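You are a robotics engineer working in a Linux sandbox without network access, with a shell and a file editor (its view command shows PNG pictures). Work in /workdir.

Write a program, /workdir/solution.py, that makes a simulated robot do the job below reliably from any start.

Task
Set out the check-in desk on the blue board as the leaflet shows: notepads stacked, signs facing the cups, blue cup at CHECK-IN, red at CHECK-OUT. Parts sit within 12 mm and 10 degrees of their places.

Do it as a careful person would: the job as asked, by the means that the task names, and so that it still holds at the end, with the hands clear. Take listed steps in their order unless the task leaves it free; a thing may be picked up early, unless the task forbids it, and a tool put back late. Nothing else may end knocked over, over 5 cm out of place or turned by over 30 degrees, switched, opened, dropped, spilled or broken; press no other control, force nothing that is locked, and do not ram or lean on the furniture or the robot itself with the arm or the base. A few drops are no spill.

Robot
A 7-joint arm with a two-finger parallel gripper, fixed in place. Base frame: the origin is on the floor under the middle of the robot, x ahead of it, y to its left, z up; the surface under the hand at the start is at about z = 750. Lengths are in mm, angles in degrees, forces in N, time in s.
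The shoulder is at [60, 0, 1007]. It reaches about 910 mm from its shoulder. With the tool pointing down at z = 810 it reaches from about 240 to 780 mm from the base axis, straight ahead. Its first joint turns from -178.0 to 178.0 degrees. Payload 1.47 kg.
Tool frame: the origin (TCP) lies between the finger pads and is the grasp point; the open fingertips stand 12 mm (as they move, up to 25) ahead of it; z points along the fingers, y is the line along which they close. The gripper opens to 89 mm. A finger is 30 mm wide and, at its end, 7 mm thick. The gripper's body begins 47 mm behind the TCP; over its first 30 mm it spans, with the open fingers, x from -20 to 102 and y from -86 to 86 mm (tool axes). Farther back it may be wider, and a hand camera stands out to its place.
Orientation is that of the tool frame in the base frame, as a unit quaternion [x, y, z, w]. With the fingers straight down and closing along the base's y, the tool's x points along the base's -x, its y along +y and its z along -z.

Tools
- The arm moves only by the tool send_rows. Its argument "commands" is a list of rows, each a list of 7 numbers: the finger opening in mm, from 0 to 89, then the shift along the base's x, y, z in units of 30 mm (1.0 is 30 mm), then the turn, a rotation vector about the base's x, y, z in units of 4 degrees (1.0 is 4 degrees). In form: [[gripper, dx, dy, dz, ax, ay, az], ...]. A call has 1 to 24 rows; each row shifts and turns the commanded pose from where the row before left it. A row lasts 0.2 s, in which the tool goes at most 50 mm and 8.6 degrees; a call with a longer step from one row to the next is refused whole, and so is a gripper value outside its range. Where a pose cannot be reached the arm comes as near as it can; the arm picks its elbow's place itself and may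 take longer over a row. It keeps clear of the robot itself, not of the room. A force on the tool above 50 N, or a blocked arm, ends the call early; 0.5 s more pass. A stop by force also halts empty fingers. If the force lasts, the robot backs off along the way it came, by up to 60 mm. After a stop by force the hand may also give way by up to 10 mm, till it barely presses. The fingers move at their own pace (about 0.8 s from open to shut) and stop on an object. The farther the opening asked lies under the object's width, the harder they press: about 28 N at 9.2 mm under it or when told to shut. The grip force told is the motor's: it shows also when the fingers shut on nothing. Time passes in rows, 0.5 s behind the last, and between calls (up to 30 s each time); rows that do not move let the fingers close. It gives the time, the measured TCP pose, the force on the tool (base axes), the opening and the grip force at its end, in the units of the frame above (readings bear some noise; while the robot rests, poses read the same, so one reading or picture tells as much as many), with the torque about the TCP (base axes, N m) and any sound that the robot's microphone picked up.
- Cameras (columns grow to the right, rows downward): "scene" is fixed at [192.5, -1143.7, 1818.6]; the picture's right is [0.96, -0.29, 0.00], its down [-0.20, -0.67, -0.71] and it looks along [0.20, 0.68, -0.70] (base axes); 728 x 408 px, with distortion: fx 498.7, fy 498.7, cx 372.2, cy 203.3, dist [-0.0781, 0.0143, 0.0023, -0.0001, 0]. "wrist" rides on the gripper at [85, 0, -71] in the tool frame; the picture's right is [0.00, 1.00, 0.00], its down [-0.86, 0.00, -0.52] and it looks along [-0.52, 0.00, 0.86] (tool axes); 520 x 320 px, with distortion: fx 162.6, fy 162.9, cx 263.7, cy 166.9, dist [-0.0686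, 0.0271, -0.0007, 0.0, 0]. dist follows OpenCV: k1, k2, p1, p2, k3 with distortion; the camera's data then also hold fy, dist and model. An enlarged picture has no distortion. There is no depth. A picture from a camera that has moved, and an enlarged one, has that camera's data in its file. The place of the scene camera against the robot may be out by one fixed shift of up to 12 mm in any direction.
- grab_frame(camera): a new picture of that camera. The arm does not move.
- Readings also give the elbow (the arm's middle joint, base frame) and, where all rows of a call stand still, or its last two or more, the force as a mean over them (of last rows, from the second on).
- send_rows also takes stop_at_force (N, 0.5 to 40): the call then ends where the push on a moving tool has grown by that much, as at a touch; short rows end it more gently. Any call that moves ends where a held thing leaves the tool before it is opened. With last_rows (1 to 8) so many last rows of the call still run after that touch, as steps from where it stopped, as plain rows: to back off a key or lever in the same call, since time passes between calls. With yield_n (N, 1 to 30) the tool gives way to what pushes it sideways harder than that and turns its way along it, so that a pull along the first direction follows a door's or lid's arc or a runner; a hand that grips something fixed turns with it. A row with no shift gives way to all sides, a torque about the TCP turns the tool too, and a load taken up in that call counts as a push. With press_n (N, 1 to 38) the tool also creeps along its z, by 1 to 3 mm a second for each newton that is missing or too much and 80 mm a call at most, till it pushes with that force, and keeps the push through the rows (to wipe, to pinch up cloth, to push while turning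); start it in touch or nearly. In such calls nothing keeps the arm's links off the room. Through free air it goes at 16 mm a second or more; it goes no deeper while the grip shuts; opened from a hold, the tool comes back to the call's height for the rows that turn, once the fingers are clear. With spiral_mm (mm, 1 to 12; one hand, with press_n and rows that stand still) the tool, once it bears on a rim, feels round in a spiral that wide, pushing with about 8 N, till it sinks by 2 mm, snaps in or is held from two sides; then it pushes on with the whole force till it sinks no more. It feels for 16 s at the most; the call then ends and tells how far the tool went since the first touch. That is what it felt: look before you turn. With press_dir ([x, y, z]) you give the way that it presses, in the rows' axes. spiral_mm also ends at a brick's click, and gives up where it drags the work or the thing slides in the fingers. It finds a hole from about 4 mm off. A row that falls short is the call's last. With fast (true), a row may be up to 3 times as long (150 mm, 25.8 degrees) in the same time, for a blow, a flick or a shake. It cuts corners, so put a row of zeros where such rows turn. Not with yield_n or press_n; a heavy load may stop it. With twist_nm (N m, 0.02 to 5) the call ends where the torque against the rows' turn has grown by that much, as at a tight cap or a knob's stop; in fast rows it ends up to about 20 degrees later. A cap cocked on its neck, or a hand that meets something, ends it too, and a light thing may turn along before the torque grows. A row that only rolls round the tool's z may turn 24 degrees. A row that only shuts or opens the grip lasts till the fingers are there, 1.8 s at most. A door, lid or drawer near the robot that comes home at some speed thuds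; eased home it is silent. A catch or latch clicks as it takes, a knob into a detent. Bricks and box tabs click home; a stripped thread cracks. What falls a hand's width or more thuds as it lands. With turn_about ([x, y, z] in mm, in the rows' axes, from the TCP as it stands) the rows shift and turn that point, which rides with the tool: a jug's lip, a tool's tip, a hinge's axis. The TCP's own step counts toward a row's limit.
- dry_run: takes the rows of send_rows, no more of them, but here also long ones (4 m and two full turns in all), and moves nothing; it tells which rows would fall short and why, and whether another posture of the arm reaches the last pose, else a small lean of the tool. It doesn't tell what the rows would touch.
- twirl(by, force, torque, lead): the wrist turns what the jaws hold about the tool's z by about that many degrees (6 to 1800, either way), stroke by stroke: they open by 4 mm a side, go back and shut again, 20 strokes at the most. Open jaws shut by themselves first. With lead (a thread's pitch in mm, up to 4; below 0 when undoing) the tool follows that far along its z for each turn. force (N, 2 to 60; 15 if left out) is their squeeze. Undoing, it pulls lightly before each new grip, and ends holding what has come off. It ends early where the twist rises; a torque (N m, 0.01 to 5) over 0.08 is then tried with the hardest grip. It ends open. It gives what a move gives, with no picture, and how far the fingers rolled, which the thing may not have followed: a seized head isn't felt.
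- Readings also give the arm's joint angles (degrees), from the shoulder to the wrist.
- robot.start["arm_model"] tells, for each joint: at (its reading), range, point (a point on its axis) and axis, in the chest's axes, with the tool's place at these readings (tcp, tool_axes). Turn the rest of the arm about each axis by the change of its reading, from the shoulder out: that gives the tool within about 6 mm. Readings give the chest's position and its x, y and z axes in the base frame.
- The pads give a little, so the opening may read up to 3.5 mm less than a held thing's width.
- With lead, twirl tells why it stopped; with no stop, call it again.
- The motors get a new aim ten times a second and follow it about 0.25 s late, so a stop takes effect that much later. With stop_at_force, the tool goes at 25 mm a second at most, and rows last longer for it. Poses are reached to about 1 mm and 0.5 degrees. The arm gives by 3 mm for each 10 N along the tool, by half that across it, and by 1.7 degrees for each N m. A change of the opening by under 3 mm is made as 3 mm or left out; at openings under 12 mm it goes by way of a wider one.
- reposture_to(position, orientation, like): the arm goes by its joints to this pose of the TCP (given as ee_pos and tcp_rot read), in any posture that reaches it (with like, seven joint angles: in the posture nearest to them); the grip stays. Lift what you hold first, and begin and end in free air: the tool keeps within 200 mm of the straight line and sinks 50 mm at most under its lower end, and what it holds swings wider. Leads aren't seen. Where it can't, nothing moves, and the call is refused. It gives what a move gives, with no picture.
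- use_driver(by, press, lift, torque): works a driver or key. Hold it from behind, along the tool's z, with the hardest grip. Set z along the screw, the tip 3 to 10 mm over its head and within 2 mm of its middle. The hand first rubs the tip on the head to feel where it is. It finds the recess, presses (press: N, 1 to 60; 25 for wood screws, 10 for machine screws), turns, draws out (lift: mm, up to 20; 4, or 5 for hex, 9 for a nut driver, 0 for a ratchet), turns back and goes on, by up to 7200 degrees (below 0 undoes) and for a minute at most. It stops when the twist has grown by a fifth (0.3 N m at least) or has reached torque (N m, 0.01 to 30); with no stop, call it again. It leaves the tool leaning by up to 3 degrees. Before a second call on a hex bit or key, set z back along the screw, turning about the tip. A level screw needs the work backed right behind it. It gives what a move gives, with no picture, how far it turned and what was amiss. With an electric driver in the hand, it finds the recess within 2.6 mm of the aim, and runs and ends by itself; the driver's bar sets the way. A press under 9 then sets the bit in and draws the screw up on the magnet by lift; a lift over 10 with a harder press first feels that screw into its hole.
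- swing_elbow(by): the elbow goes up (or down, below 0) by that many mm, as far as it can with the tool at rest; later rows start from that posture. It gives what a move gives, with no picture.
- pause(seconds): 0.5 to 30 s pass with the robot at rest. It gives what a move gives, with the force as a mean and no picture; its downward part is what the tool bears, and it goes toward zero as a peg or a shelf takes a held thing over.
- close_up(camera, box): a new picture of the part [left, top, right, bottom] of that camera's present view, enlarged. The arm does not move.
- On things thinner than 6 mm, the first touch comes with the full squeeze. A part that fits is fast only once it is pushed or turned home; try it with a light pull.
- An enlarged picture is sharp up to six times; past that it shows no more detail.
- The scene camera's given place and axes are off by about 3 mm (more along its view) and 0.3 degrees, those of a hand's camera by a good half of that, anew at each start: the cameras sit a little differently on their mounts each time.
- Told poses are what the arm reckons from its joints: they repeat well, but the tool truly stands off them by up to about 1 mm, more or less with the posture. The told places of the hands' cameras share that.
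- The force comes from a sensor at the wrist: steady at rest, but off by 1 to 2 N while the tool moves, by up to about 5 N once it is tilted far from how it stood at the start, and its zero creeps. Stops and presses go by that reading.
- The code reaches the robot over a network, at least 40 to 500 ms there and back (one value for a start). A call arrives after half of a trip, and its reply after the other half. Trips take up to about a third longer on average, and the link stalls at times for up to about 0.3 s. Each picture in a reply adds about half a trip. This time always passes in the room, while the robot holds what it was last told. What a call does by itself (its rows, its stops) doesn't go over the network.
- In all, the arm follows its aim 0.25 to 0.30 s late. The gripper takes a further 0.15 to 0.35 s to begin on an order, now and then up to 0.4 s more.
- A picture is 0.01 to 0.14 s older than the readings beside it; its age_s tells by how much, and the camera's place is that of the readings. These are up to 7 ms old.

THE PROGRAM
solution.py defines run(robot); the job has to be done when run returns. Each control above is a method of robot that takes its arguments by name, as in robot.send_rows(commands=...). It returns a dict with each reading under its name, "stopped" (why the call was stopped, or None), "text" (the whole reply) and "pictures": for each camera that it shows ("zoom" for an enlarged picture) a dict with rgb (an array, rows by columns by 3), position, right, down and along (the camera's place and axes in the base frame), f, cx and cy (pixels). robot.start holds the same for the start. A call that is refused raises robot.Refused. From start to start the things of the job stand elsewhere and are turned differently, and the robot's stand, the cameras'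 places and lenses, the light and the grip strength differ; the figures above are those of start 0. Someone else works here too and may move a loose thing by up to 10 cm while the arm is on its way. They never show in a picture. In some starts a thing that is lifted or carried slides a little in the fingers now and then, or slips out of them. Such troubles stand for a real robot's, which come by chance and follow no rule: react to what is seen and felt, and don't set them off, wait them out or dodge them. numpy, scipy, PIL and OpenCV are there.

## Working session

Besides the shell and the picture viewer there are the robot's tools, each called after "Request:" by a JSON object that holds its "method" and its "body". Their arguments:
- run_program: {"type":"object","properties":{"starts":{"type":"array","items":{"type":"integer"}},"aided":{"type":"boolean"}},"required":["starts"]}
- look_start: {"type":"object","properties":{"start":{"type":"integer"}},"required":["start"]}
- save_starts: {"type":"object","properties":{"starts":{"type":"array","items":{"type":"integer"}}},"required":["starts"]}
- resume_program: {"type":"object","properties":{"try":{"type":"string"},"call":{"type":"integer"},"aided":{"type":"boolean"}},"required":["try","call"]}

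Start 0 reads:
time: 0.0
ee_pos: [279.5, 276.8, 1014.4]
tcp_rot: [0.0, 1.0, -0.001, -0.001]
contact_force: [0.0, 0.0, 0.0]
wrist_torque: [0.0, 0.0, 0.0]
width: 88.9
gripper_force: 0.0
joint angles: [51.3, -24.1, 0.3, 132.5, 0.1, 71.7, -128.5]
elbow: [15.0, -56.0, 1296.1]
chest position: [0.2, -0.1, 1007.1]
chest axes: [[1.0, -0.0002, 0.0], [0.0002, 1.0, 0.0], [0.0, 0.0, 1.0]]
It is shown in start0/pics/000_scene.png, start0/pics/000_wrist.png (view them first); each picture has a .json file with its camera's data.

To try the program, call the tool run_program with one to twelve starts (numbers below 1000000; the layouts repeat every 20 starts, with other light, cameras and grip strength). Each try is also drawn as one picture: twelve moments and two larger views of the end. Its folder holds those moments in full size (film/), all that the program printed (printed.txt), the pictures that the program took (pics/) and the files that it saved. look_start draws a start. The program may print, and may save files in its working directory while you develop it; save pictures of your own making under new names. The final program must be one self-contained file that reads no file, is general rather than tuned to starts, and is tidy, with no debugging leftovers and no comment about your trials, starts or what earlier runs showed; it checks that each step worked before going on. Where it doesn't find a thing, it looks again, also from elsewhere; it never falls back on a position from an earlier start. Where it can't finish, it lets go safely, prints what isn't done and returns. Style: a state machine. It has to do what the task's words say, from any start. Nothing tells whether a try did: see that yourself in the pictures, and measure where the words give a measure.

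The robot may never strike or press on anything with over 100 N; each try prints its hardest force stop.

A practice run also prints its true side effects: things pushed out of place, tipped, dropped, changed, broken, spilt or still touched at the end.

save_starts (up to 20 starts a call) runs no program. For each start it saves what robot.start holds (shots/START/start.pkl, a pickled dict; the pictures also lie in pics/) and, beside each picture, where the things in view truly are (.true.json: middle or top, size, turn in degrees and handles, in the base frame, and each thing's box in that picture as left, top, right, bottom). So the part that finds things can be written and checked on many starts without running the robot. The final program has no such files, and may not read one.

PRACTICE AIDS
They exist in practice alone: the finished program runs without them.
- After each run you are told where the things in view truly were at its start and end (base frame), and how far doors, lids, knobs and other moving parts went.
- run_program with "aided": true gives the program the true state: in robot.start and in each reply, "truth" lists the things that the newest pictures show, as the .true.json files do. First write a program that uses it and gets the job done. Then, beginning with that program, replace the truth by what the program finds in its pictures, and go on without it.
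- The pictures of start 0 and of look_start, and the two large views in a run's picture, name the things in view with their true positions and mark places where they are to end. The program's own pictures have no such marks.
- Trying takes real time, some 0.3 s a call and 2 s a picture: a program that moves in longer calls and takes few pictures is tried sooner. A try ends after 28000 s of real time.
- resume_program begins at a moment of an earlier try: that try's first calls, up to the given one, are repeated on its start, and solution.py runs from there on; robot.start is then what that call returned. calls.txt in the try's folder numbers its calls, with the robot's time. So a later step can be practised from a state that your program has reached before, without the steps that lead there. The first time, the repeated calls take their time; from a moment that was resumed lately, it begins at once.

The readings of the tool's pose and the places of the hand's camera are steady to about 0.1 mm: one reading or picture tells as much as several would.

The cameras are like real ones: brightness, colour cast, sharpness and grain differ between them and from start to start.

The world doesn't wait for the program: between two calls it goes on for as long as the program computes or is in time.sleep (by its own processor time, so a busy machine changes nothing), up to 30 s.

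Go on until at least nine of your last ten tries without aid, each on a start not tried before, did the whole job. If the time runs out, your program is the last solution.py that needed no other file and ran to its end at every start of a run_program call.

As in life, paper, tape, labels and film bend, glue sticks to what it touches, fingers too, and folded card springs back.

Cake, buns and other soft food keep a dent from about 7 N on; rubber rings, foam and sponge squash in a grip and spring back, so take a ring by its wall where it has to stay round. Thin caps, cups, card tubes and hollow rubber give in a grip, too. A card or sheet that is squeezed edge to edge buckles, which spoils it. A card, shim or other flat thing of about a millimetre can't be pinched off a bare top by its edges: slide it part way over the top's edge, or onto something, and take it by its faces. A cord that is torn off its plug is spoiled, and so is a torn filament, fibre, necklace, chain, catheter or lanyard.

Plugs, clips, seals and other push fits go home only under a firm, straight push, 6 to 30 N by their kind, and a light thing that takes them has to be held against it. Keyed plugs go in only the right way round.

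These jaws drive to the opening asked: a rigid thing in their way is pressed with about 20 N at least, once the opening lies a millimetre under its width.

```bash
cd /workdir; ls -laR . | head -50; cat start0/pics/*.json; nproc; free -g; python3 -c "import cv2, numpy, scipy; print(cv2.__version__, numpy.__version__, scipy.__version__)"; python3 --version
```

```text
.:
total 16
drwxr-xr-x  4 agent agent 4096 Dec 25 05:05 .
drwxr-xr-x 22 root  root  4096 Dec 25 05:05 ..
drwxr-xr-x  2 agent agent 4096 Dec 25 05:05 pics
drwxr-xr-x  3 agent agent 4096 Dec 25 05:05 start0

./pics:
total 8
drwxr-xr-x 2 agent agent 4096 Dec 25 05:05 .
drwxr-xr-x 4 agent agent 4096 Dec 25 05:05 ..

./start0:
total 12
drwxr-xr-x 3 agent agent 4096 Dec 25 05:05 .
drwxr-xr-x 4 agent agent 4096 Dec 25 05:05 ..
drwxr-xr-x 2 agent agent 4096 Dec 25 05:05 pics

./start0/pics:
total 640
drwxr-xr-x 2 agent agent   4096 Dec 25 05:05 .
drwxr-xr-x 3 agent agent   4096 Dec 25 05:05 ..
-rw-r--r-- 1 agent agent    275 Jan  1  1970 000_scene.json
-rw-r--r-- 1 agent agent 410165 Jan  1  1970 000_scene.png
-rw-r--r-- 1 agent agent    270 Jan  1  1970 000_wrist.json
-rw-r--r-- 1 agent agent 223637 Jan  1  1970 000_wrist.png
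{"position": [192.5, -1143.7, 1818.6], "right": [0.9582, -0.2862, 0.0], "down": [-0.2008, -0.6721, -0.7127], "along": [0.204, 0.6829, -0.7015], "f": 498.7, "cx": 372.2, "cy": 203.3, "fy": 498.7, "dist": [-0.0781, 0.0143, 0.0023, -0.0001, 0], "model": "radial", "age_s": 0.11}{"position": [193.9, 277.3, 1085.0], "right": [-0.0009, 1.0, -0.003], "down": [0.8562, 0.0023, 0.5166], "along": [0.5166, -0.0022, -0.8562], "f": 162.6, "cx": 263.7, "cy": 166.9, "fy": 162.9, "dist": [-0.0686, 0.0271, -0.0007, 0.0, 0], "model": "radial", "age_s": 0.106}2
               total        used        free      shared  buff/cache   available
Mem:               3           0           3           0           0           3
Swap:              0           0           0
4.12.0 2.3.5 1.16.1
Python 3.13.15
```

View /workdir/start0/pics/000_scene.png

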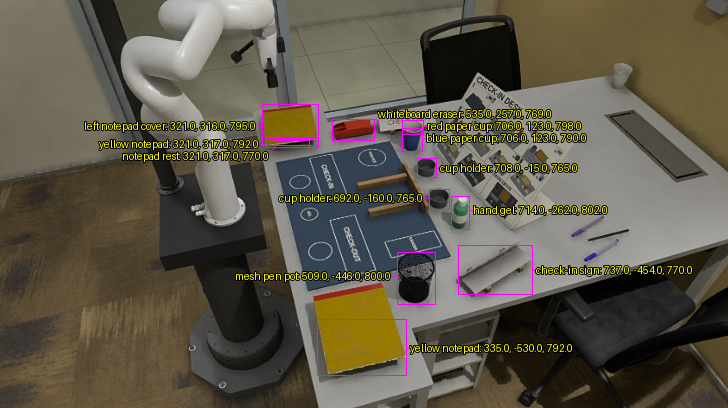

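View /workdir/start0/pics/000_wrist.png

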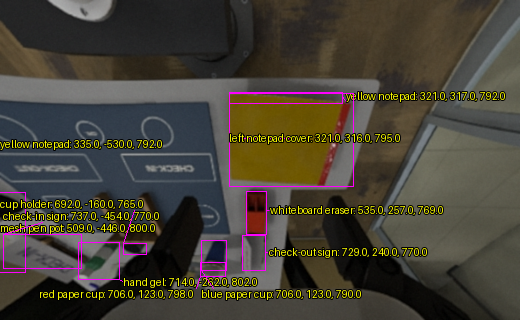

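Request:
{"method": "save_starts", "body": {"starts": [0,1,2,3,4,5,6,7,8,9,10,11,12,13,14,15,16,17,18,19]}}

```text
shots/0: start.pkl, pics/000_scene.true.json, pics/000_wrist.true.json
shots/1: start.pkl, pics/000_scene.true.json, pics/000_wrist.true.json
shots/2: start.pkl, pics/000_scene.true.json, pics/000_wrist.true.json
shots/3: start.pkl, pics/000_scene.true.json, pics/000_wrist.true.json
shots/4: start.pkl, pics/000_scene.true.json, pics/000_wrist.true.json
shots/5: start.pkl, pics/000_scene.true.json, pics/000_wrist.true.json
shots/6: start.pkl, pics/000_scene.true.json, pics/000_wrist.true.json
shots/7: start.pkl, pics/000_scene.true.json, pics/000_wrist.true.json
shots/8: start.pkl, pics/000_scene.true.json, pics/000_wrist.true.json
shots/9: start.pkl, pics/000_scene.true.json, pics/000_wrist.true.json
shots/10: start.pkl, pics/000_scene.true.json, pics/000_wrist.true.json
shots/11: start.pkl, pics/000_scene.true.json, pics/000_wrist.true.json
shots/12: start.pkl, pics/000_scene.true.json, pics/000_wrist.true.json
shots/13: start.pkl, pics/000_scene.true.json, pics/000_wrist.true.json
shots/14: start.pkl, pics/000_scene.true.json, pics/000_wrist.true.json
shots/15: start.pkl, pics/000_scene.true.json, pics/000_wrist.true.json
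shots/16: start.pkl, pics/000_scene.true.json, pics/000_wrist.true.json
shots/17: start.pkl, pics/000_scene.true.json, pics/000_wrist.true.json
shots/18: start.pkl, pics/000_scene.true.json, pics/000_wrist.true.json
shots/19: start.pkl, pics/000_scene.true.json, pics/000_wrist.true.json
```

Request:
{"method": "look_start", "body": {"start": 1}}

```text
time: 0.0
ee_pos: [374.4, 333.4, 1000.5]
tcp_rot: [0.0, 1.0, 0.0, 0.0]
contact_force: [0.0, 0.0, 0.0]
wrist_torque: [0.0, 0.0, 0.0]
width: 88.8
gripper_force: 0.0
joint angles: [45.6, -3.3, 1.1, 115.1, 0.1, 68.2, -133.4]
elbow: [84.2, 25.9, 1302.9]
chest position: [0.1, -0.0, 1007.1]
chest axes: [[1.0, -0.0002, 0.0], [0.0002, 1.0, 0.0], [0.0, 0.0, 1.0]]
pictures: runs/002_start1/pics/000_scene.png, runs/002_start1/pics/000_wrist.png
```

```bash
cd /workdir; ls shots/0 shots/0/pics; cat shots/0/pics/000_scene.true.json; echo; cat shots/0/pics/000_wrist.true.json; python3 -c "
import pickle
d=pickle.load(open('shots/0/start.pkl','rb'))
for k,v in d.items():
    if k=='pictures':
        for c,p in v.items():
            print(c,{a:(b.shape if hasattr(b,'shape') else b) for a,b in p.items()})
    else: print(k,':',v)
"
```

```text
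shots/0:
pics
start.pkl

shots/0/pics:
000_scene.json
000_scene.png
000_scene.true.json
000_wrist.json
000_wrist.png
000_wrist.true.json
{"time_s": 0.0, "things": [{"name": "mesh pen pot", "centre": [509.0, -446.0, 800.0], "size": [91.0, 91.0, 100.0], "yaw": -98.0, "tilt": 0, "foot_top_z": [750.0, 850.0], "box": [397, 252, 435, 304]}, {"name": "whiteboard eraser", "centre": [535.0, 257.0, 769.0], "size": [139.0, 52.0, 38.0], "yaw": -2.0, "tilt": 0, "foot_top_z": [750.0, 788.0], "box": [332, 119, 374, 140]}, {"name": "yellow notepad", "centre": [321.0, 317.0, 792.0], "size": [210.0, 177.0, 5.0], "yaw": -95.0, "tilt": 0, "foot_top_z": [790.0, 795.0], "box": [265, 138, 318, 147]}, {"name": "yellow notepad", "centre": [335.0, -530.0, 792.0], "size": [210.0, 177.0, 5.0], "yaw": -93.0, "tilt": 0, "foot_top_z": [790.0, 795.0], "box": [317, 319, 406, 375]}, {"name": "hand gel", "centre": [714.0, -262.0, 802.0], "size": [42.0, 42.0, 104.0], "yaw": -98.0, "tilt": 0, "foot_top_z": [750.0, 854.0], "box": [451, 196, 469, 229]}, {"name": "check-in sign", "centre": [737.0, -454.0, 770.0], "size": [206.0, 67.0, 1.0], "yaw": -163.0, "tilt": 0, "foot_top_z": [770.0, 771.0], "box": [458, 245, 532, 294]}, {"name": "check-out sign", "centre": [729.0, 240.0, 770.0], "size": [206.0, 67.0, 1.0], "yaw": -4.0, "tilt": 0, "foot_top_z": [770.0, 771.0]}, {"name": "cup holder", "centre": [708.0, -15.0, 765.0], "size": [60.0, 60.0, 31.0], "yaw": -86.0, "tilt": 0, "foot_top_z": [750.0, 781.0], "box": [417, 158, 436, 177]}, {"name": "blue paper cup", "centre": [706.0, 123.0, 790.0], "size": [68.0, 68.0, 80.0], "yaw": -89.0, "tilt": 0, "foot_top_z": [750.0, 830.0], "box": [402, 128, 422, 151]}, {"name": "cup holder", "centre": [692.0, -160.0, 765.0], "size": [60.0, 60.0, 31.0], "yaw": -92.0, "tilt": 0, "foot_top_z":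 [750.0, 781.0], "box": [429, 189, 449, 209]}, {"name": "red paper cup", "centre": [706.0, 123.0, 798.0], "size": [68.0, 68.0, 80.0], "yaw": -89.0, "tilt": 0, "foot_top_z": [758.0, 838.0], "box": [402, 120, 423, 134]}, {"name": "left notepad cover", "centre": [321.0, 316.0, 795.0], "handles": [[312.0, 213.0, 796.0]], "moves": "turns", "axis": [-1.0, 0.08, 0.0], "pivot": [329.0, 422.0, 795.0], "now": -0.0, "shut_open": [0.0, 182.0], "box": [262, 104, 318, 145]}, {"name": "notepad rest", "centre": [321.0, 317.0, 770.0], "size": [136.0, 120.0, 40.0], "yaw": -95.0, "tilt": 0, "foot_top_z": [750.0, 790.0], "box": [275, 140, 309, 147]}]}
{"time_s": 0.0, "things": [{"name": "mesh pen pot", "centre": [509.0, -446.0, 800.0], "size": [91.0, 91.0, 100.0], "yaw": -98.0, "tilt": 0, "foot_top_z": [750.0, 850.0], "box": [-204, 192, 25, 272]}, {"name": "whiteboard eraser", "centre": [535.0, 257.0, 769.0], "size": [139.0, 52.0, 38.0], "yaw": -2.0, "tilt": 0, "foot_top_z": [750.0, 788.0], "box": [246, 191, 266, 234]}, {"name": "yellow notepad", "centre": [321.0, 317.0, 792.0], "size": [210.0, 177.0, 5.0], "yaw": -95.0, "tilt": 0, "foot_top_z": [790.0, 795.0], "box": [229, 92, 342, 103]}, {"name": "yellow notepad", "centre": [335.0, -530.0, 792.0], "size": [210.0, 177.0, 5.0], "yaw": -93.0, "tilt": 0, "foot_top_z": [790.0, 795.0], "box": [-339, 90, -75, 203]}, {"name": "hand gel", "centre": [714.0, -262.0, 802.0], "size": [42.0, 42.0, 104.0], "yaw": -98.0, "tilt": 0, "foot_top_z": [750.0, 854.0], "box": [78, 242, 119, 279]}, {"name": "check-in sign", "centre": [737.0, -454.0, 770.0], "size": [206.0, 67.0, 1.0], "yaw": -163.0, "tilt": 0, "foot_top_z": [770.0, 771.0], "box": [3, 234, 81, 268]}, {"name": "check-out sign", "centre": [729.0, 240.0, 770.0], "size": [206.0, 67.0, 1.0], "yaw": -4.0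, "tilt": 0, "foot_top_z": [770.0, 771.0], "box": [242, 235, 265, 270]}, {"name": "cup holder", "centre": [708.0, -15.0, 765.0], "size": [60.0, 60.0, 31.0], "yaw": -86.0, "tilt": 0, "foot_top_z": [750.0, 781.0]}, {"name": "blue paper cup", "centre": [706.0, 123.0, 790.0], "size": [68.0, 68.0, 80.0], "yaw": -89.0, "tilt": 0, "foot_top_z": [750.0, 830.0], "box": [201, 240, 226, 270]}, {"name": "cup holder", "centre": [692.0, -160.0, 765.0], "size": [60.0, 60.0, 31.0], "yaw": -92.0, "tilt": 0, "foot_top_z": [750.0, 781.0], "box": [123, 243, 146, 254]}, {"name": "red paper cup", "centre": [706.0, 123.0, 798.0], "size": [68.0, 68.0, 80.0], "yaw": -89.0, "tilt": 0, "foot_top_z": [758.0, 838.0], "box": [200, 262, 225, 276]}, {"name": "left notepad cover", "centre": [321.0, 316.0, 795.0], "handles": [[312.0, 213.0, 796.0]], "moves": "turns", "axis": [-1.0, 0.08, 0.0], "pivot": [329.0, 422.0, 795.0], "now": -0.0, "shut_open": [0.0, 182.0], "box": [229, 93, 353, 186]}, {"name": "notepad rest", "centre": [321.0, 317.0, 770.0], "size": [136.0, 120.0, 40.0], "yaw": -95.0, "tilt": 0, "foot_top_z": [750.0, 790.0]}]}stopped : None
text : time: 0.0
ee_pos: [279.5, 276.8, 1014.4]
tcp_rot: [0.0, 1.0, -0.001, -0.001]
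contact_force: [0.0, 0.0, 0.0]
wrist_torque: [0.0, 0.0, 0.0]
width: 88.9
gripper_force: 0.0
joint angles: [51.3, -24.1, 0.3, 132.5, 0.1, 71.7, -128.5]
elbow: [15.0, -56.0, 1296.1]
chest position: [0.2, -0.1, 1007.1]
chest axes: [[1.0, -0.0002, 0.0], [0.0002, 1.0, 0.0], [0.0, 0.0, 1.0]]
time : 0.0
ee_pos : [279.5, 276.8, 1014.4]
tcp_rot : [0.0, 1.0, -0.001, -0.001]
contact_force : [0.0, 0.0, 0.0]
wrist_torque : [0.0, 0.0, 0.0]
width : 88.9
gripper_force : 0.0
joint angles : [51.3, -24.1, 0.3, 132.5, 0.1, 71.7, -128.5]
elbow : [15.0, -56.0, 1296.1]
chest position : [0.2, -0.1, 1007.1]
chest axes : [[1.0, -0.0002, 0.0], [0.0002, 1.0, 0.0], [0.0, 0.0, 1.0]]
scene {'position': (3,), 'right': (3,), 'down': (3,), 'along': (3,), 'f': 498.7, 'cx': 372.2, 'cy': 203.3, 'fy': 498.7, 'dist': (5,), 'model': 'radial', 'age_s': 0.11, 'rgb': (408, 728, 3)}
wrist {'position': (3,), 'right': (3,), 'down': (3,), 'along': (3,), 'f': 162.6, 'cx': 263.7, 'cy': 166.9, 'fy': 162.9, 'dist': (5,), 'model': 'radial', 'age_s': 0.106, 'rgb': (320, 520, 3)}
arm_model : {'at': [51.28, -24.1, 0.27, 132.5, 0.12, 71.68, -128.52], 'range': [[-175.0, 175.0], [-116.0, 118.0], [-175.0, 175.0], [-3.0, 181.0], [-175.0, 175.0], [-95.0, 178.0], [-175.0, 175.0]], 'point': [[60.0, 0.0, 0.0], [60.0, 0.0, 0.0], [-14.8, -93.3, 267.5], [15.0, -55.8, 288.9], [232.4, 217.8, 254.3], [232.4, 217.8, 254.3], [279.6, 277.1, 157.2]], 'axis': [[0.0, 0.0, 1.0], [-0.7803, 0.6255, 0.0], [-0.2553, -0.3185, 0.9129], [-0.783, 0.6221, -0.0019], [0.5907, 0.7425, -0.3158], [-0.7826, 0.6226, 0.0], [-0.001, -0.0012, -1.0]], 'slides': [False, False, False, False, False, False, False], 'tcp': [279.5, 277.0, 7.4], 'tool_axes': [[-1.0, -0.0004, 0.001], [-0.0004, 1.0, -0.0012], [-0.001, -0.0012, -1.0]]}
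```

View /workdir/runs/002_start1/pics/000_scene.png

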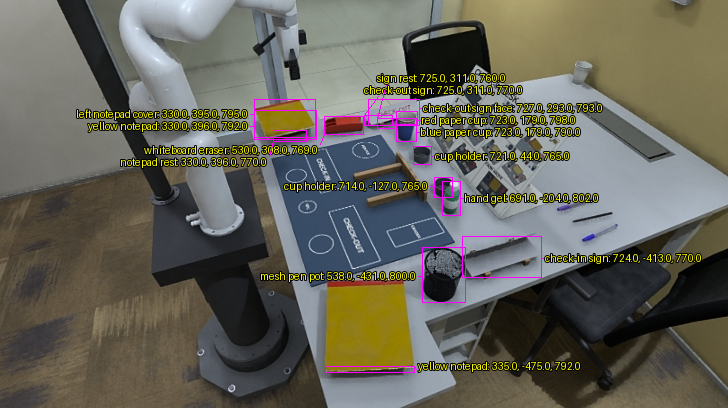

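```bash
cd /workdir; cat > solution.py <<'EOF'
import numpy as np
def run(robot):
    for box in ([430,60,570,240],[440,65,530,150],[470,130,565,235],[420,100,500,190],[270,130,460,295],[250,95,440,160],[300,230,540,390],[340,150,480,240]):
        r = robot.close_up(camera="scene", box=box)
        p = r["pictures"]["zoom"]
        print({k:(v.shape if k=='rgb' else v) for k,v in p.items()})
        print(r["text"])
EOF
```

```text
(no output)
```

Request:
{"method": "run_program", "body": {"starts": [0], "aided": true}}

```text
start 0: the program ran to its end; ended at 2 s after 8 calls; force stops 0; side effects: none; picture: runs/003_start0/film.png
truly, at the start (base frame, mm): mesh pen pot middle [509.0, -446.0, 800.0], turned -98.0 degrees; whiteboard eraser middle [535.0, 257.0, 769.0], turned -2.0 degrees; yellow notepad middle [321.0, 317.0, 792.0], turned -95.0 degrees; yellow notepad middle [335.0, -530.0, 792.0], turned -93.0 degrees; hand gel middle [714.0, -262.0, 802.0], turned -98.0 degrees; check-in sign middle [737.0, -454.0, 770.0], turned -163.0 degrees; check-out sign middle [729.0, 240.0, 770.0], turned -4.0 degrees; cup holder middle [708.0, -15.0, 765.0], turned -86.0 degrees; blue paper cup middle [706.0, 123.0, 790.0], turned -89.0 degrees; cup holder middle [692.0, -160.0, 765.0], turned -92.0 degrees; red paper cup middle [706.0, 123.0, 798.0], turned -89.0 degrees; left notepad cover middle [321.0, 316.0, 795.0], turned to -0.0 degrees (shut 0.0, open 182.0); notepad rest middle [321.0, 317.0, 770.0], turned -95.0 degrees
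truly, at the end (base frame, mm): mesh pen pot middle [509.0, -446.0, 800.0], turned -98.0 degrees; whiteboard eraser middle [535.0, 257.0, 769.0], turned -2.0 degrees; yellow notepad middle [321.0, 317.0, 792.0], turned -95.0 degrees; yellow notepad middle [335.0, -530.0, 792.0], turned -93.0 degrees; hand gel middle [714.0, -262.0, 802.0], turned -98.0 degrees; check-in sign middle [737.0, -454.0, 770.0], turned -163.0 degrees; check-out sign middle [729.0, 240.0, 770.0], turned -4.0 degrees; cup holder middle [708.0, -15.0, 765.0], turned -86.0 degrees; blue paper cup middle [706.0, 123.0, 790.0], turned -89.0 degrees; cup holder middle [692.0, -160.0, 765.0], turned -92.0 degrees; red paper cup middle [706.0, 123.0, 798.0], turned -89.0 degrees; left notepad cover middle [321.0, 316.0, 795.0], turned to -0.0 degrees (shut 0.0, open 182.0); notepad rest middle [321.0, 317.0, 770.0], turned -95.0 degrees
truly, parts that move: left notepad cover turns from 0 (shut) to 182 (open) degrees: -0 at the start, -0 to -0 on the way, -0 at the end
{'position': array([  192.5, -1143.7,  1818.6]), 'right': array([ 0.9582, -0.2862,  0.    ]), 'down': array([-0.2008, -0.6721, -0.7127]), 'along': array([ 0.204 ,  0.6829, -0.7015]), 'f': 1110.5, 'cx': 74.7, 'cy': 326.3, 'age_s': 0.09, 'rgb': (409, 728, 3)}
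2.23 times; it has an f, cx and cy of its own
{'position': array([  192.5, -1143.7,  1818.6]), 'right': array([ 0.9582, -0.2862,  0.    ]), 'down': array([-0.2008, -0.6721, -0.7127]), 'along': array([ 0.204 ,  0.6829, -0.7015]), 'f': 2338.0, 'cx': -171.0, 'cy': 659.4, 'age_s': 0.1, 'rgb': (409, 728, 3)}
4.69 times; it has an f, cx and cy of its own
{'position': array([  192.5, -1143.7,  1818.6]), 'right': array([ 0.9582, -0.2862,  0.    ]), 'down': array([-0.2008, -0.6721, -0.7127]), 'along': array([ 0.204 ,  0.6829, -0.7015]), 'f': 1915.7, 'cx': -200.1, 'cy': 286.2, 'age_s': 0.11, 'rgb': (409, 728, 3)}
3.84 times; it has an f, cx and cy of its own
{'position': array([  192.5, -1143.7,  1818.6]), 'right': array([ 0.9582, -0.2862,  0.    ]), 'down': array([-0.2008, -0.6721, -0.7127]), 'along': array([ 0.204 ,  0.6829, -0.7015]), 'f': 2238.0, 'cx': -33.1, 'cy': 468.5, 'age_s': 0.087, 'rgb': (409, 728, 3)}
4.49 times; it has an f, cx and cy of its own
{'position': array([  192.5, -1143.7,  1818.6]), 'right': array([ 0.9582, -0.2862,  0.    ]), 'down': array([-0.2008, -0.6721, -0.7127]), 'along': array([ 0.204 ,  0.6829, -0.7015]), 'f': 1228.8, 'cx': 381.8, 'cy': 181.7, 'age_s': 0.087, 'rgb': (409, 728, 3)}
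2.46 times; it has an f, cx and cy of its own
{'position': array([  192.5, -1143.7,  1818.6]), 'right': array([ 0.9582, -0.2862,  0.    ]), 'down': array([-0.2008, -0.6721, -0.7127]), 'along': array([ 0.204 ,  0.6829, -0.7015]), 'f': 1895.0, 'cx': 468.7, 'cy': 494.6, 'age_s': 0.097, 'rgb': (409, 728, 3)}
3.80 times; it has an f, cx and cy of its own
{'position': array([  192.5, -1143.7,  1818.6]), 'right': array([ 0.9582, -0.2862,  0.    ]), 'down': array([-0.2008, -0.6721, -0.7127]), 'along': array([ 0.204 ,  0.6829, -0.7015]), 'f': 1249.7, 'cx': 241.2, 'cy': -66.9, 'age_s': 0.107, 'rgb': (409, 728, 3)}
2.51 times; it has an f, cx and cy of its own
{'position': array([  192.5, -1143.7,  1818.6]), 'right': array([ 0.9582, -0.2862,  0.    ]), 'down': array([-0.2008, -0.6721, -0.7127]), 'along': array([ 0.204 ,  0.6829, -0.7015]), 'f': 2253.0, 'cx': 192.0, 'cy': 242.4, 'age_s': 0.094, 'rgb': (409, 728, 3)}
4.52 times; it has an f, cx and cy of its own
```

```bash
cd /workdir; ls -R runs/003_start0; cat runs/003_start0/calls.txt
```

```text
runs/003_start0:
calls.txt
film
film.png
pics
printed.txt
solution.py

runs/003_start0/film:
00_0s.png
01_0s.png
02_0s.png
03_0s.png
04_0s.png
05_0s.png
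06_2s.png
07_2s.png
08_2s.png
09_2s.png
10_2s.png
11_2s.png

runs/003_start0/pics:
000_scene.json
000_scene.png
000_wrist.json
000_wrist.png
001_zoom.json
001_zoom.png
002_zoom.json
002_zoom.png
003_zoom.json
003_zoom.png
004_zoom.json
004_zoom.png
005_zoom.json
005_zoom.png
006_zoom.json
006_zoom.png
007_zoom.json
007_zoom.png
008_zoom.json
008_zoom.png
1 0.1 s close_up
2 0.3 s close_up
3 0.5 s close_up
4 0.7 s close_up
5 0.9 s close_up
6 1.1 s close_up
7 1.3 s close_up
8 1.6 s close_up
```

View /workdir/runs/003_start0/film.png

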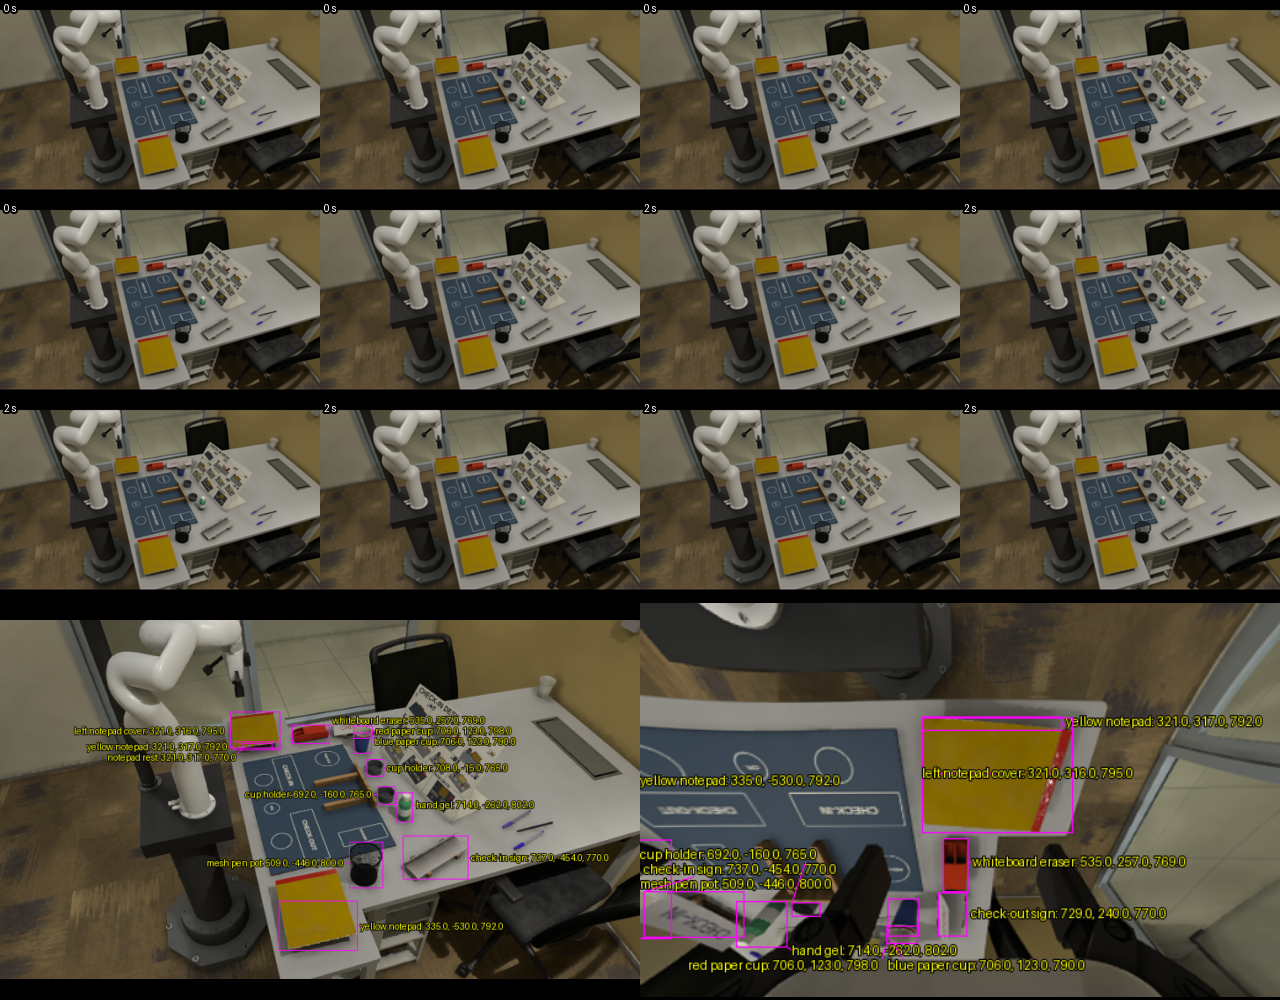

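View /workdir/runs/003_start0/pics/001_zoom.png

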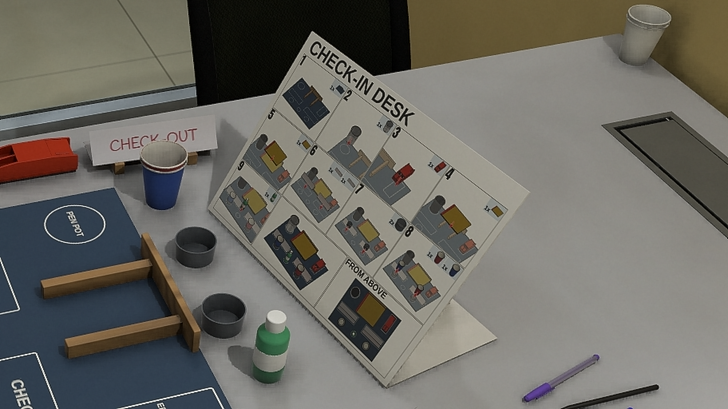

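View /workdir/runs/003_start0/pics/005_zoom.png

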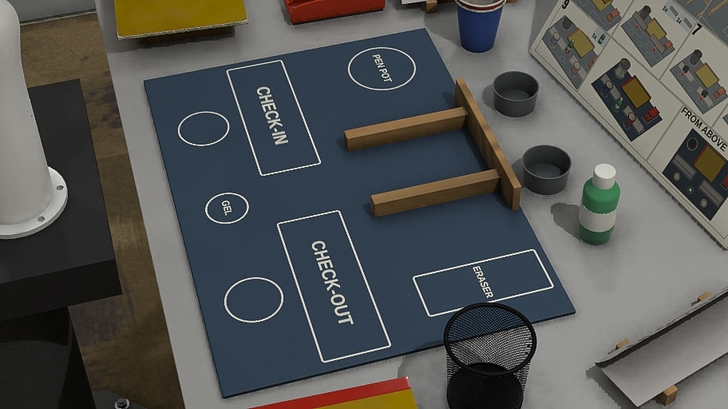

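View /workdir/runs/003_start0/pics/006_zoom.png

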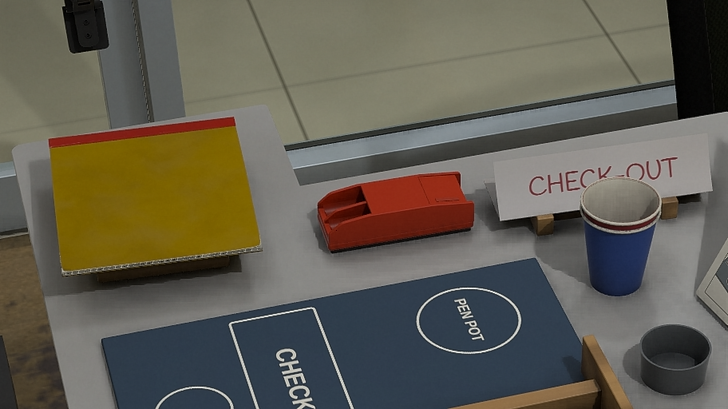

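View /workdir/runs/003_start0/pics/007_zoom.png

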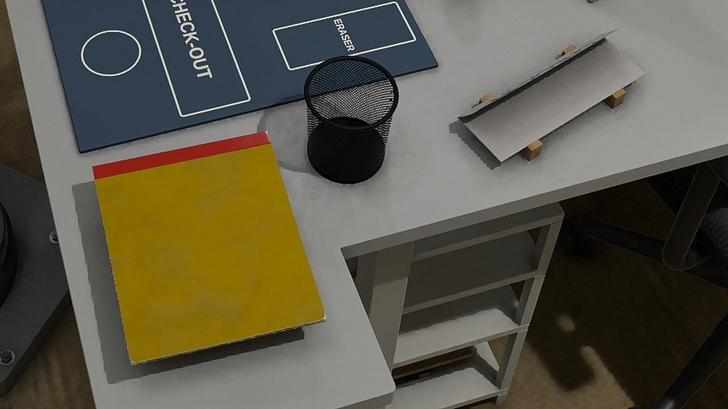

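View /workdir/runs/003_start0/pics/008_zoom.png

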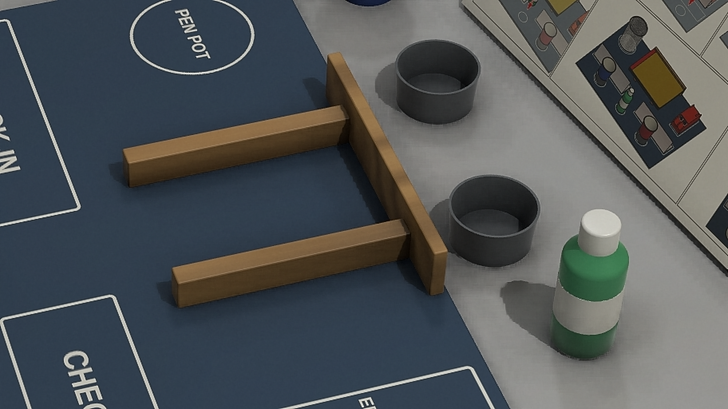

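```bash
cd /workdir; mkdir -p dev; cat > dev/geo.py <<'EOF'
import numpy as np, json, cv2, pickle
from PIL import Image
def load(path):
    c=json.load(open(path.replace('.png','.json')))
    for k in ('position','right','down','along'): c[k]=np.array(c[k],float)
    c['rgb']=np.array(Image.open(path).convert('RGB'))
    return c
def proj(c,P):
    P=np.asarray(P,float)-c['position']
    x=P@c['right'];y=P@c['down'];z=P@c['along']
    x=x/z;y=y/z
    if 'dist' in c and c['dist'] is not None:
        k1,k2,p1,p2,k3=c['dist']
        r2=x*x+y*y
        g=1+k1*r2+k2*r2*r2+k3*r2**3
        x,y=x*g+2*p1*x*y+p2*(r2+2*x*x), y*g+p1*(r2+2*y*y)+2*p2*x*y
    return np.stack([c['f']*x+c['cx'],c.get('fy',c['f'])*y+c['cy']],-1)
def ray(c,uv):
    uv=np.asarray(uv,float)
    x=(uv[...,0]-c['cx'])/c['f'];y=(uv[...,1]-c['cy'])/c.get('fy',c['f'])
    if 'dist' in c and c['dist'] is not None:
        k1,k2,p1,p2,k3=c['dist'];x0,y0=x,y
        for _ in range(20):
            r2=x*x+y*y;g=1+k1*r2+k2*r2*r2+k3*r2**3
            x,y=(x0-2*p1*x*y-p2*(r2+2*x*x))/g,(y0-p1*(r2+2*y*y)-2*p2*x*y)/g
    d=x[...,None]*c['right']+y[...,None]*c['down']+c['along']
    return d/np.linalg.norm(d,axis=-1,keepdims=True)
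def onz(c,uv,z):
    d=ray(c,uv);t=(z-c['position'][2])/d[...,2]
    return c['position']+d*t[...,None]
def ortho(c,x0,x1,y0,y1,z,s=1.0):
    # image: up = +x, left = +y
    xs=np.arange(x1,x0,-s);ys=np.arange(y1,y0,-s)
    X,Y=np.meshgrid(xs,ys,indexing='ij')
    uv=proj(c,np.stack([X,Y,np.full_like(X,z)],-1)).astype(np.float32)
    return cv2.remap(c['rgb'],uv[...,0],uv[...,1],cv2.INTER_CUBIC)
EOF
cat > dev/t1.py <<'EOF'
from geo import *
c=load('../runs/003_start0/pics/001_zoom.png')
print(onz(c,[[208,210],[387,386],[497,339]],750))
a,b=onz(c,[[208,210],[387,386]],750)
for z in (900,920,940,960,980):
    print(z,onz(c,[[313,31],[530,190]],z))
c=load('../runs/003_start0/pics/005_zoom.png')
print(onz(c,[[144,80],[425,28],[577,312],[223,396]],753))
EOF
cd dev; python3 t1.py; python3 - <<'EOF'
import json,glob
import numpy as np
rows={}
for s in range(20):
    seen={}
    for cam in ('scene','wrist'):
        for t in json.load(open(f'/workdir/shots/{s}/pics/000_{cam}.true.json'))['things']:
            seen[(t['name'],tuple(t['centre']))]=t
    for (n,c),t in sorted(seen.items()):
        rows.setdefault(n,[]).append((s,c,t.get('yaw'),t.get('size')))
for n,v in rows.items():
    print(n,set(tuple(x[3]) if x[3] else None for x in v))
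    print('   ',' '.join(f"{s}:({c[0]:.0f},{c[1]:.0f},{c[2]:.0f}|{y})" for s,c,y,_ in v))
EOF
```

```text
[[ 772.17445025   81.85457212  750.        ]
 [ 860.79465137 -325.75352434  750.        ]
 [1044.92035173 -290.8419121   750.        ]]
900 [[1023.24267618  292.03620232  900.        ]
 [1122.28790899 -174.19579274  900.        ]]
920 [[1005.15552886  260.77697736  920.        ]
 [1102.04432291 -195.30409249  920.        ]]
940 [[ 987.06838155  229.5177524   940.        ]
 [1081.80073682 -216.41239223  940.        ]]
960 [[ 968.98123423  198.25852744  960.        ]
 [1061.55715073 -237.52069198  960.        ]]
980 [[ 950.89408692  166.99930248  980.        ]
 [1041.31356464 -258.62899172  980.        ]]
[[ 250.85549069  172.9898425   753.        ]
 [ 649.82160126  173.44305315  753.        ]
 [ 651.77749214 -367.31520286  753.        ]
 [ 250.7627031  -366.01295359  753.        ]]
blue paper cup {(68.0, 68.0, 80.0)}
    0:(706,123,790|-89.0) 1:(723,179,790|-71.0) 2:(715,164,790|-93.0) 3:(712,171,790|-68.0) 4:(719,101,790|-81.0) 5:(737,113,790|-78.0) 6:(705,112,790|-90.0) 7:(727,90,790|-88.0) 8:(724,75,790|-95.0) 9:(714,111,790|-96.0) 10:(725,73,790|-115.0) 11:(716,210,790|-107.0) 12:(735,-26,790|-96.0) 13:(711,103,790|-88.0) 14:(714,179,790|-71.0) 15:(720,126,790|-101.0) 16:(716,94,790|-67.0) 17:(708,80,790|-82.0) 18:(737,190,790|-75.0) 19:(732,219,790|-104.0)
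check-in sign {(206.0, 67.0, 1.0)}
    0:(737,-454,770|-163.0) 1:(724,-413,770|178.0) 2:(731,-405,770|162.0) 3:(696,-404,770|162.0) 4:(710,-464,770|-165.0) 5:(710,-453,770|161.0) 6:(732,-449,770|172.0) 7:(703,-451,770|-169.0) 8:(697,-458,770|-168.0) 9:(712,-463,770|161.0) 10:(695,-456,770|159.0) 11:(725,-341,770|178.0) 12:(717,-565,770|-176.0) 13:(711,-464,770|156.0) 14:(736,-361,770|163.0) 15:(711,-393,770|-166.0) 16:(741,-459,770|-174.0) 17:(704,-453,770|-169.0) 18:(698,-354,770|160.0) 19:(702,-337,770|175.0)
check-out sign {(206.0, 67.0, 1.0)}
    0:(729,240,770|-4.0) 1:(725,311,770|6.0) 2:(745,287,770|11.0) 3:(733,300,770|-5.0) 4:(743,235,770|-2.0) 5:(742,240,770|-5.0) 6:(727,244,770|1.0) 7:(731,262,770|5.0) 8:(737,235,770|9.0) 9:(738,222,770|1.0) 10:(720,231,770|1.0) 11:(721,354,770|-3.0) 12:(718,153,770|-3.0) 13:(732,240,770|7.0) 14:(716,338,770|-3.0) 15:(727,298,770|11.0) 16:(719,258,770|1.0) 17:(718,227,770|1.0) 18:(734,346,770|-7.0) 19:(736,342,770|2.0)
cup holder {(60.0, 60.0, 31.0)}
    0:(692,-160,765|-92.0) 0:(708,-15,765|-86.0) 1:(714,-127,765|-87.0) 1:(721,44,765|-74.0) 2:(702,11,765|-79.0) 2:(715,-94,765|-82.0) 3:(699,29,765|-83.0) 3:(710,-125,765|-103.0) 4:(715,-4,765|-126.0) 4:(743,-175,765|-99.0) 5:(703,-52,765|-83.0) 5:(734,-156,765|-69.0) 6:(715,-7,765|-55.0) 6:(731,-145,765|-88.0) 7:(716,-154,765|-92.0) 7:(737,-34,765|-89.0) 8:(722,-179,765|-107.0) 8:(731,-58,765|-91.0) 9:(713,-19,765|-73.0) 9:(717,-170,765|-87.0) 10:(723,-60,765|-112.0) 10:(743,-165,765|-89.0) 11:(701,56,765|-99.0) 11:(721,-60,765|-101.0) 12:(728,-147,765|-110.0) 12:(740,-255,765|-109.0) 13:(705,-179,765|-68.0) 13:(714,-56,765|-84.0) 14:(711,82,765|-106.0) 14:(721,-52,765|-107.0) 15:(700,-119,765|-85.0) 15:(701,-8,765|-90.0) 16:(707,-12,765|-106.0) 16:(718,-153,765|-98.0) 17:(725,-155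,765|-111.0) 17:(727,-34,765|-114.0) 18:(744,-66,765|-92.0) 18:(744,88,765|-80.0) 19:(707,-60,765|-61.0) 19:(728,71,765|-98.0)
hand gel {(42.0, 42.0, 104.0)}
    0:(714,-262,802|-98.0) 1:(691,-204,802|-81.0) 2:(705,-239,802|-97.0) 3:(727,-230,802|-75.0) 4:(710,-273,802|-77.0) 5:(714,-275,802|-108.0) 6:(703,-293,802|-95.0) 7:(740,-256,802|-109.0) 8:(742,-259,802|-85.0) 9:(700,-295,802|-107.0) 10:(731,-261,802|-84.0) 11:(704,-185,802|-98.0) 12:(738,-390,802|-68.0) 13:(722,-284,802|-84.0) 14:(729,-179,802|-64.0) 15:(694,-207,802|-92.0) 16:(738,-296,802|-79.0) 17:(737,-303,802|-109.0) 18:(723,-160,802|-112.0) 19:(741,-179,802|-115.0)
left notepad cover {None}
    0:(321,316,795|None) 1:(330,395,795|None) 2:(330,389,795|None) 5:(336,345,795|None) 6:(325,292,795|None) 11:(350,399,795|None) 14:(323,400,795|None) 15:(341,378,795|None) 16:(321,312,795|None) 17:(325,326,795|None) 18:(343,426,795|None) 19:(331,399,795|None)
mesh pen pot {(91.0, 91.0, 100.0)}
    0:(509,-446,800|-98.0) 1:(538,-431,800|-98.0) 2:(521,-404,800|-85.0) 3:(509,-385,800|-88.0) 4:(500,-442,800|-91.0) 5:(528,-432,800|-90.0) 6:(536,-436,800|-93.0) 7:(525,-460,800|-90.0) 8:(523,-462,800|-85.0) 9:(535,-443,800|-91.0) 10:(520,-445,800|-91.0) 11:(511,-355,800|-95.0) 12:(497,-548,800|-91.0) 13:(509,-480,800|-94.0) 14:(553,-374,800|-102.0) 15:(512,-408,800|-73.0) 16:(519,-462,800|-94.0) 17:(513,-469,800|-86.0) 18:(512,-364,800|-88.0) 19:(527,-370,800|-90.0)
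notepad rest {(136.0, 120.0, 40.0)}
    0:(321,317,770|-95.0) 1:(330,396,770|-87.0) 4:(334,-516,770|-85.0) 10:(366,-539,770|-93.0) 13:(340,-535,770|-89.0) 15:(340,378,770|-83.0) 16:(321,313,770|-93.0) 17:(325,327,770|-94.0)
red paper cup {(68.0, 68.0, 80.0)}
    0:(706,123,798|-89.0) 1:(723,179,798|-71.0) 2:(715,164,798|-93.0) 3:(712,171,798|-68.0) 4:(719,101,798|-81.0) 5:(737,113,798|-78.0) 6:(705,112,798|-90.0) 7:(727,90,798|-88.0) 8:(724,75,798|-95.0) 9:(714,111,798|-96.0) 10:(725,73,798|-115.0) 11:(716,210,798|-107.0) 12:(735,-26,798|-96.0) 13:(711,103,798|-88.0) 14:(714,179,798|-71.0) 15:(720,126,798|-101.0) 16:(716,94,798|-67.0) 17:(708,80,798|-82.0) 18:(737,190,798|-75.0) 19:(732,219,798|-104.0)
whiteboard eraser {(139.0, 52.0, 38.0)}
    0:(535,257,769|-2.0) 1:(530,308,769|-10.0) 2:(536,337,769|5.0) 3:(521,324,769|-7.0) 4:(534,281,769|-9.0) 5:(517,266,769|28.0) 6:(517,251,769|26.0) 7:(522,280,769|-9.0) 8:(514,264,769|21.0) 9:(531,278,769|-6.0) 10:(525,262,769|-1.0) 11:(530,370,769|0.0) 12:(523,154,769|11.0) 13:(528,272,769|-12.0) 14:(513,380,769|0.0) 15:(528,296,769|4.0) 16:(530,265,769|1.0) 17:(511,242,769|19.0) 18:(529,356,769|9.0) 19:(527,373,769|11.0)
yellow notepad {(210.0, 177.0, 5.0)}
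    0:(321,317,792|-95.0) 0:(335,-530,792|-93.0) 1:(330,396,792|-87.0) 1:(335,-475,792|-108.0) 2:(328,-465,792|-85.0) 2:(330,390,792|-88.0) 3:(324,-467,792|-97.0) 3:(336,363,792|-85.0) 4:(321,322,792|-80.0) 4:(334,-516,792|-85.0) 5:(336,346,792|-92.0) 5:(343,-504,792|-96.0) 6:(325,293,792|-90.0) 6:(326,-509,792|-80.0) 7:(337,-525,792|-113.0) 7:(338,297,792|-90.0) 8:(329,347,792|-93.0) 8:(348,-519,792|-82.0) 9:(324,-528,792|-81.0) 9:(335,323,792|-82.0) 10:(327,338,792|-89.0) 10:(366,-539,792|-93.0) 11:(320,-447,792|-96.0) 11:(350,400,792|-88.0) 12:(340,229,792|-87.0) 12:(342,-604,792|-88.0) 13:(327,309,792|-79.0) 13:(340,-535,792|-89.0) 14:(323,401,792|-87.0) 14:(357,-417,792|-92.0) 15:(335,-455,792|-87.0) 15:(340,378,792|-83.0) 16:(321,313,792|-93.0) 16:(334,-505,792|-92.0) 17:(325,327,792|-94.0) 17:(331,-529,792|-77.0) 18:(322,-445,792|-75.0) 18:(343,427,792|-93.0) 19:(331,400,792|-90.0) 19:(362,-441,792|-85.0)
check-out sign face {None}
    1:(727,293,793|None) 2:(748,269,793|None) 12:(716,135,793|None) 14:(716,320,793|None) 16:(719,240,793|None) 18:(731,328,793|None)
sign rest {(136.0, 80.0, 20.0)}
    1:(725,311,760|-175.0) 2:(745,287,760|-170.0) 4:(710,-464,760|15.0) 9:(712,-463,760|-19.0) 14:(716,338,760|176.0) 16:(719,258,760|180.0) 18:(734,346,760|172.0)
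desk board {(540.0, 400.0, 46.0)}
    2:(445,-50,773|-90.0) 3:(445,-50,773|-90.0) 4:(445,-100,773|-90.0) 6:(445,-100,773|-90.0) 7:(445,-100,773|-90.0) 8:(445,-100,773|-90.0) 9:(445,-100,773|-90.0) 10:(445,-100,773|-90.0) 11:(445,0,773|-90.0) 12:(445,-200,773|-90.0) 13:(445,-100,773|-90.0) 14:(445,0,773|-90.0) 15:(445,-50,773|-90.0) 16:(445,-100,773|-90.0) 17:(445,-100,773|-90.0) 18:(445,0,773|-90.0) 19:(445,0,773|-90.0)
check-in sign face {None}
    4:(705,-446,793|None) 9:(718,-446,793|None) 10:(701,-439,793|None)
right notepad cover {None}
    4:(334,-517,795|None) 7:(336,-526,795|None) 9:(324,-529,795|None) 10:(366,-540,795|None) 13:(340,-535,795|None)
desk leaflet {(420.0, 193.0, 265.0)}
    12:(912,-224,883|-92.0)
```

```bash
cd /workdir; cat > dev/base.py <<'EOF'
import numpy as np
from scipy.spatial.transform import Rotation as Rot
DOWN = np.diag([-1.0, 1.0, -1.0])
def rz(a): return Rot.from_euler('z', a, degrees=True).as_matrix()
def ry(a): return Rot.from_euler('y', a, degrees=True).as_matrix()
def rx(a): return Rot.from_euler('x', a, degrees=True).as_matrix()
def ori(yaw=0, pitch=0, roll=0):
    return rz(yaw) @ ry(-pitch) @ DOWN @ rz(roll)
class Arm:
    def __init__(s, robot):
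        s.r = robot; s.last = robot.start; s.grip = 89.0
    @property
    def p(s): return np.array(s.last['ee_pos'], float)
    @property
    def R(s): return Rot.from_quat(s.last['tcp_rot']).as_matrix()
    def rows(s, p, R, step=40, turn=8, p0=None, R0=None):
        p0 = s.p if p0 is None else p0; R0 = s.R if R0 is None else R0
        d = np.asarray(p, float) - p0
        w = Rot.from_matrix(R @ R0.T).as_rotvec(degrees=True)
        n = max(1, int(np.ceil(max(np.linalg.norm(d) / step, np.linalg.norm(w) / turn))))
        return [[s.grip, *(d / n / 30).tolist(), *(w / n / 4).tolist()] for _ in range(n)]
    def move(s, p, R=None, step=40, turn=8, **kw):
        R = s.R if R is None else R
        rows = s.rows(p, R, step, turn)
        for i in range(0, len(rows), 24):
            s.last = s.r.send_rows(commands=rows[i:i + 24], **kw)
            if s.last['stopped']: print('STOP', s.last['stopped']); break
        e = Rot.from_matrix(R @ s.R.T).as_rotvec(degrees=True)
        print('move', np.round(p, 1), 'err', np.round(s.p - p, 1), np.round(e, 1), 'F', s.last['contact_force'], 'w', s.last['width'], 'q', s.last['joint angles'])
        return s.last
    def jaws(s, w, n=1):
        s.grip = float(w)
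        s.last = s.r.send_rows(commands=[[s.grip, 0, 0, 0, 0, 0, 0]] * n)
        print('jaws', w, s.last['width'], s.last['gripper_force'], s.last['contact_force'])
        return s.last
EOF
cat dev/base.py > solution.py; cat >> solution.py <<'EOF'
def run(robot):
    a = Arm(robot)
    a.move([500, 0, 1100], ori(0, 0))
    print(a.last['text']); print(a.last.keys(), a.last['pictures'].keys())
    r = robot.grab_frame(camera='wrist')
    a.move([750, -135, 1090], ori(12, 49))
    r = robot.grab_frame(camera='wrist')
    print(r['text'], r.keys())
    for box in ([130,10,400,176],[130,10,270,96],[260,10,400,96],[130,80,270,166],[260,80,400,166]):
        robot.close_up(camera='wrist', box=box)
    r=robot.dry_run(commands=[[80,10,0,0,0,0,0]])
    print(r)
EOF
```

```text
(no output)
```

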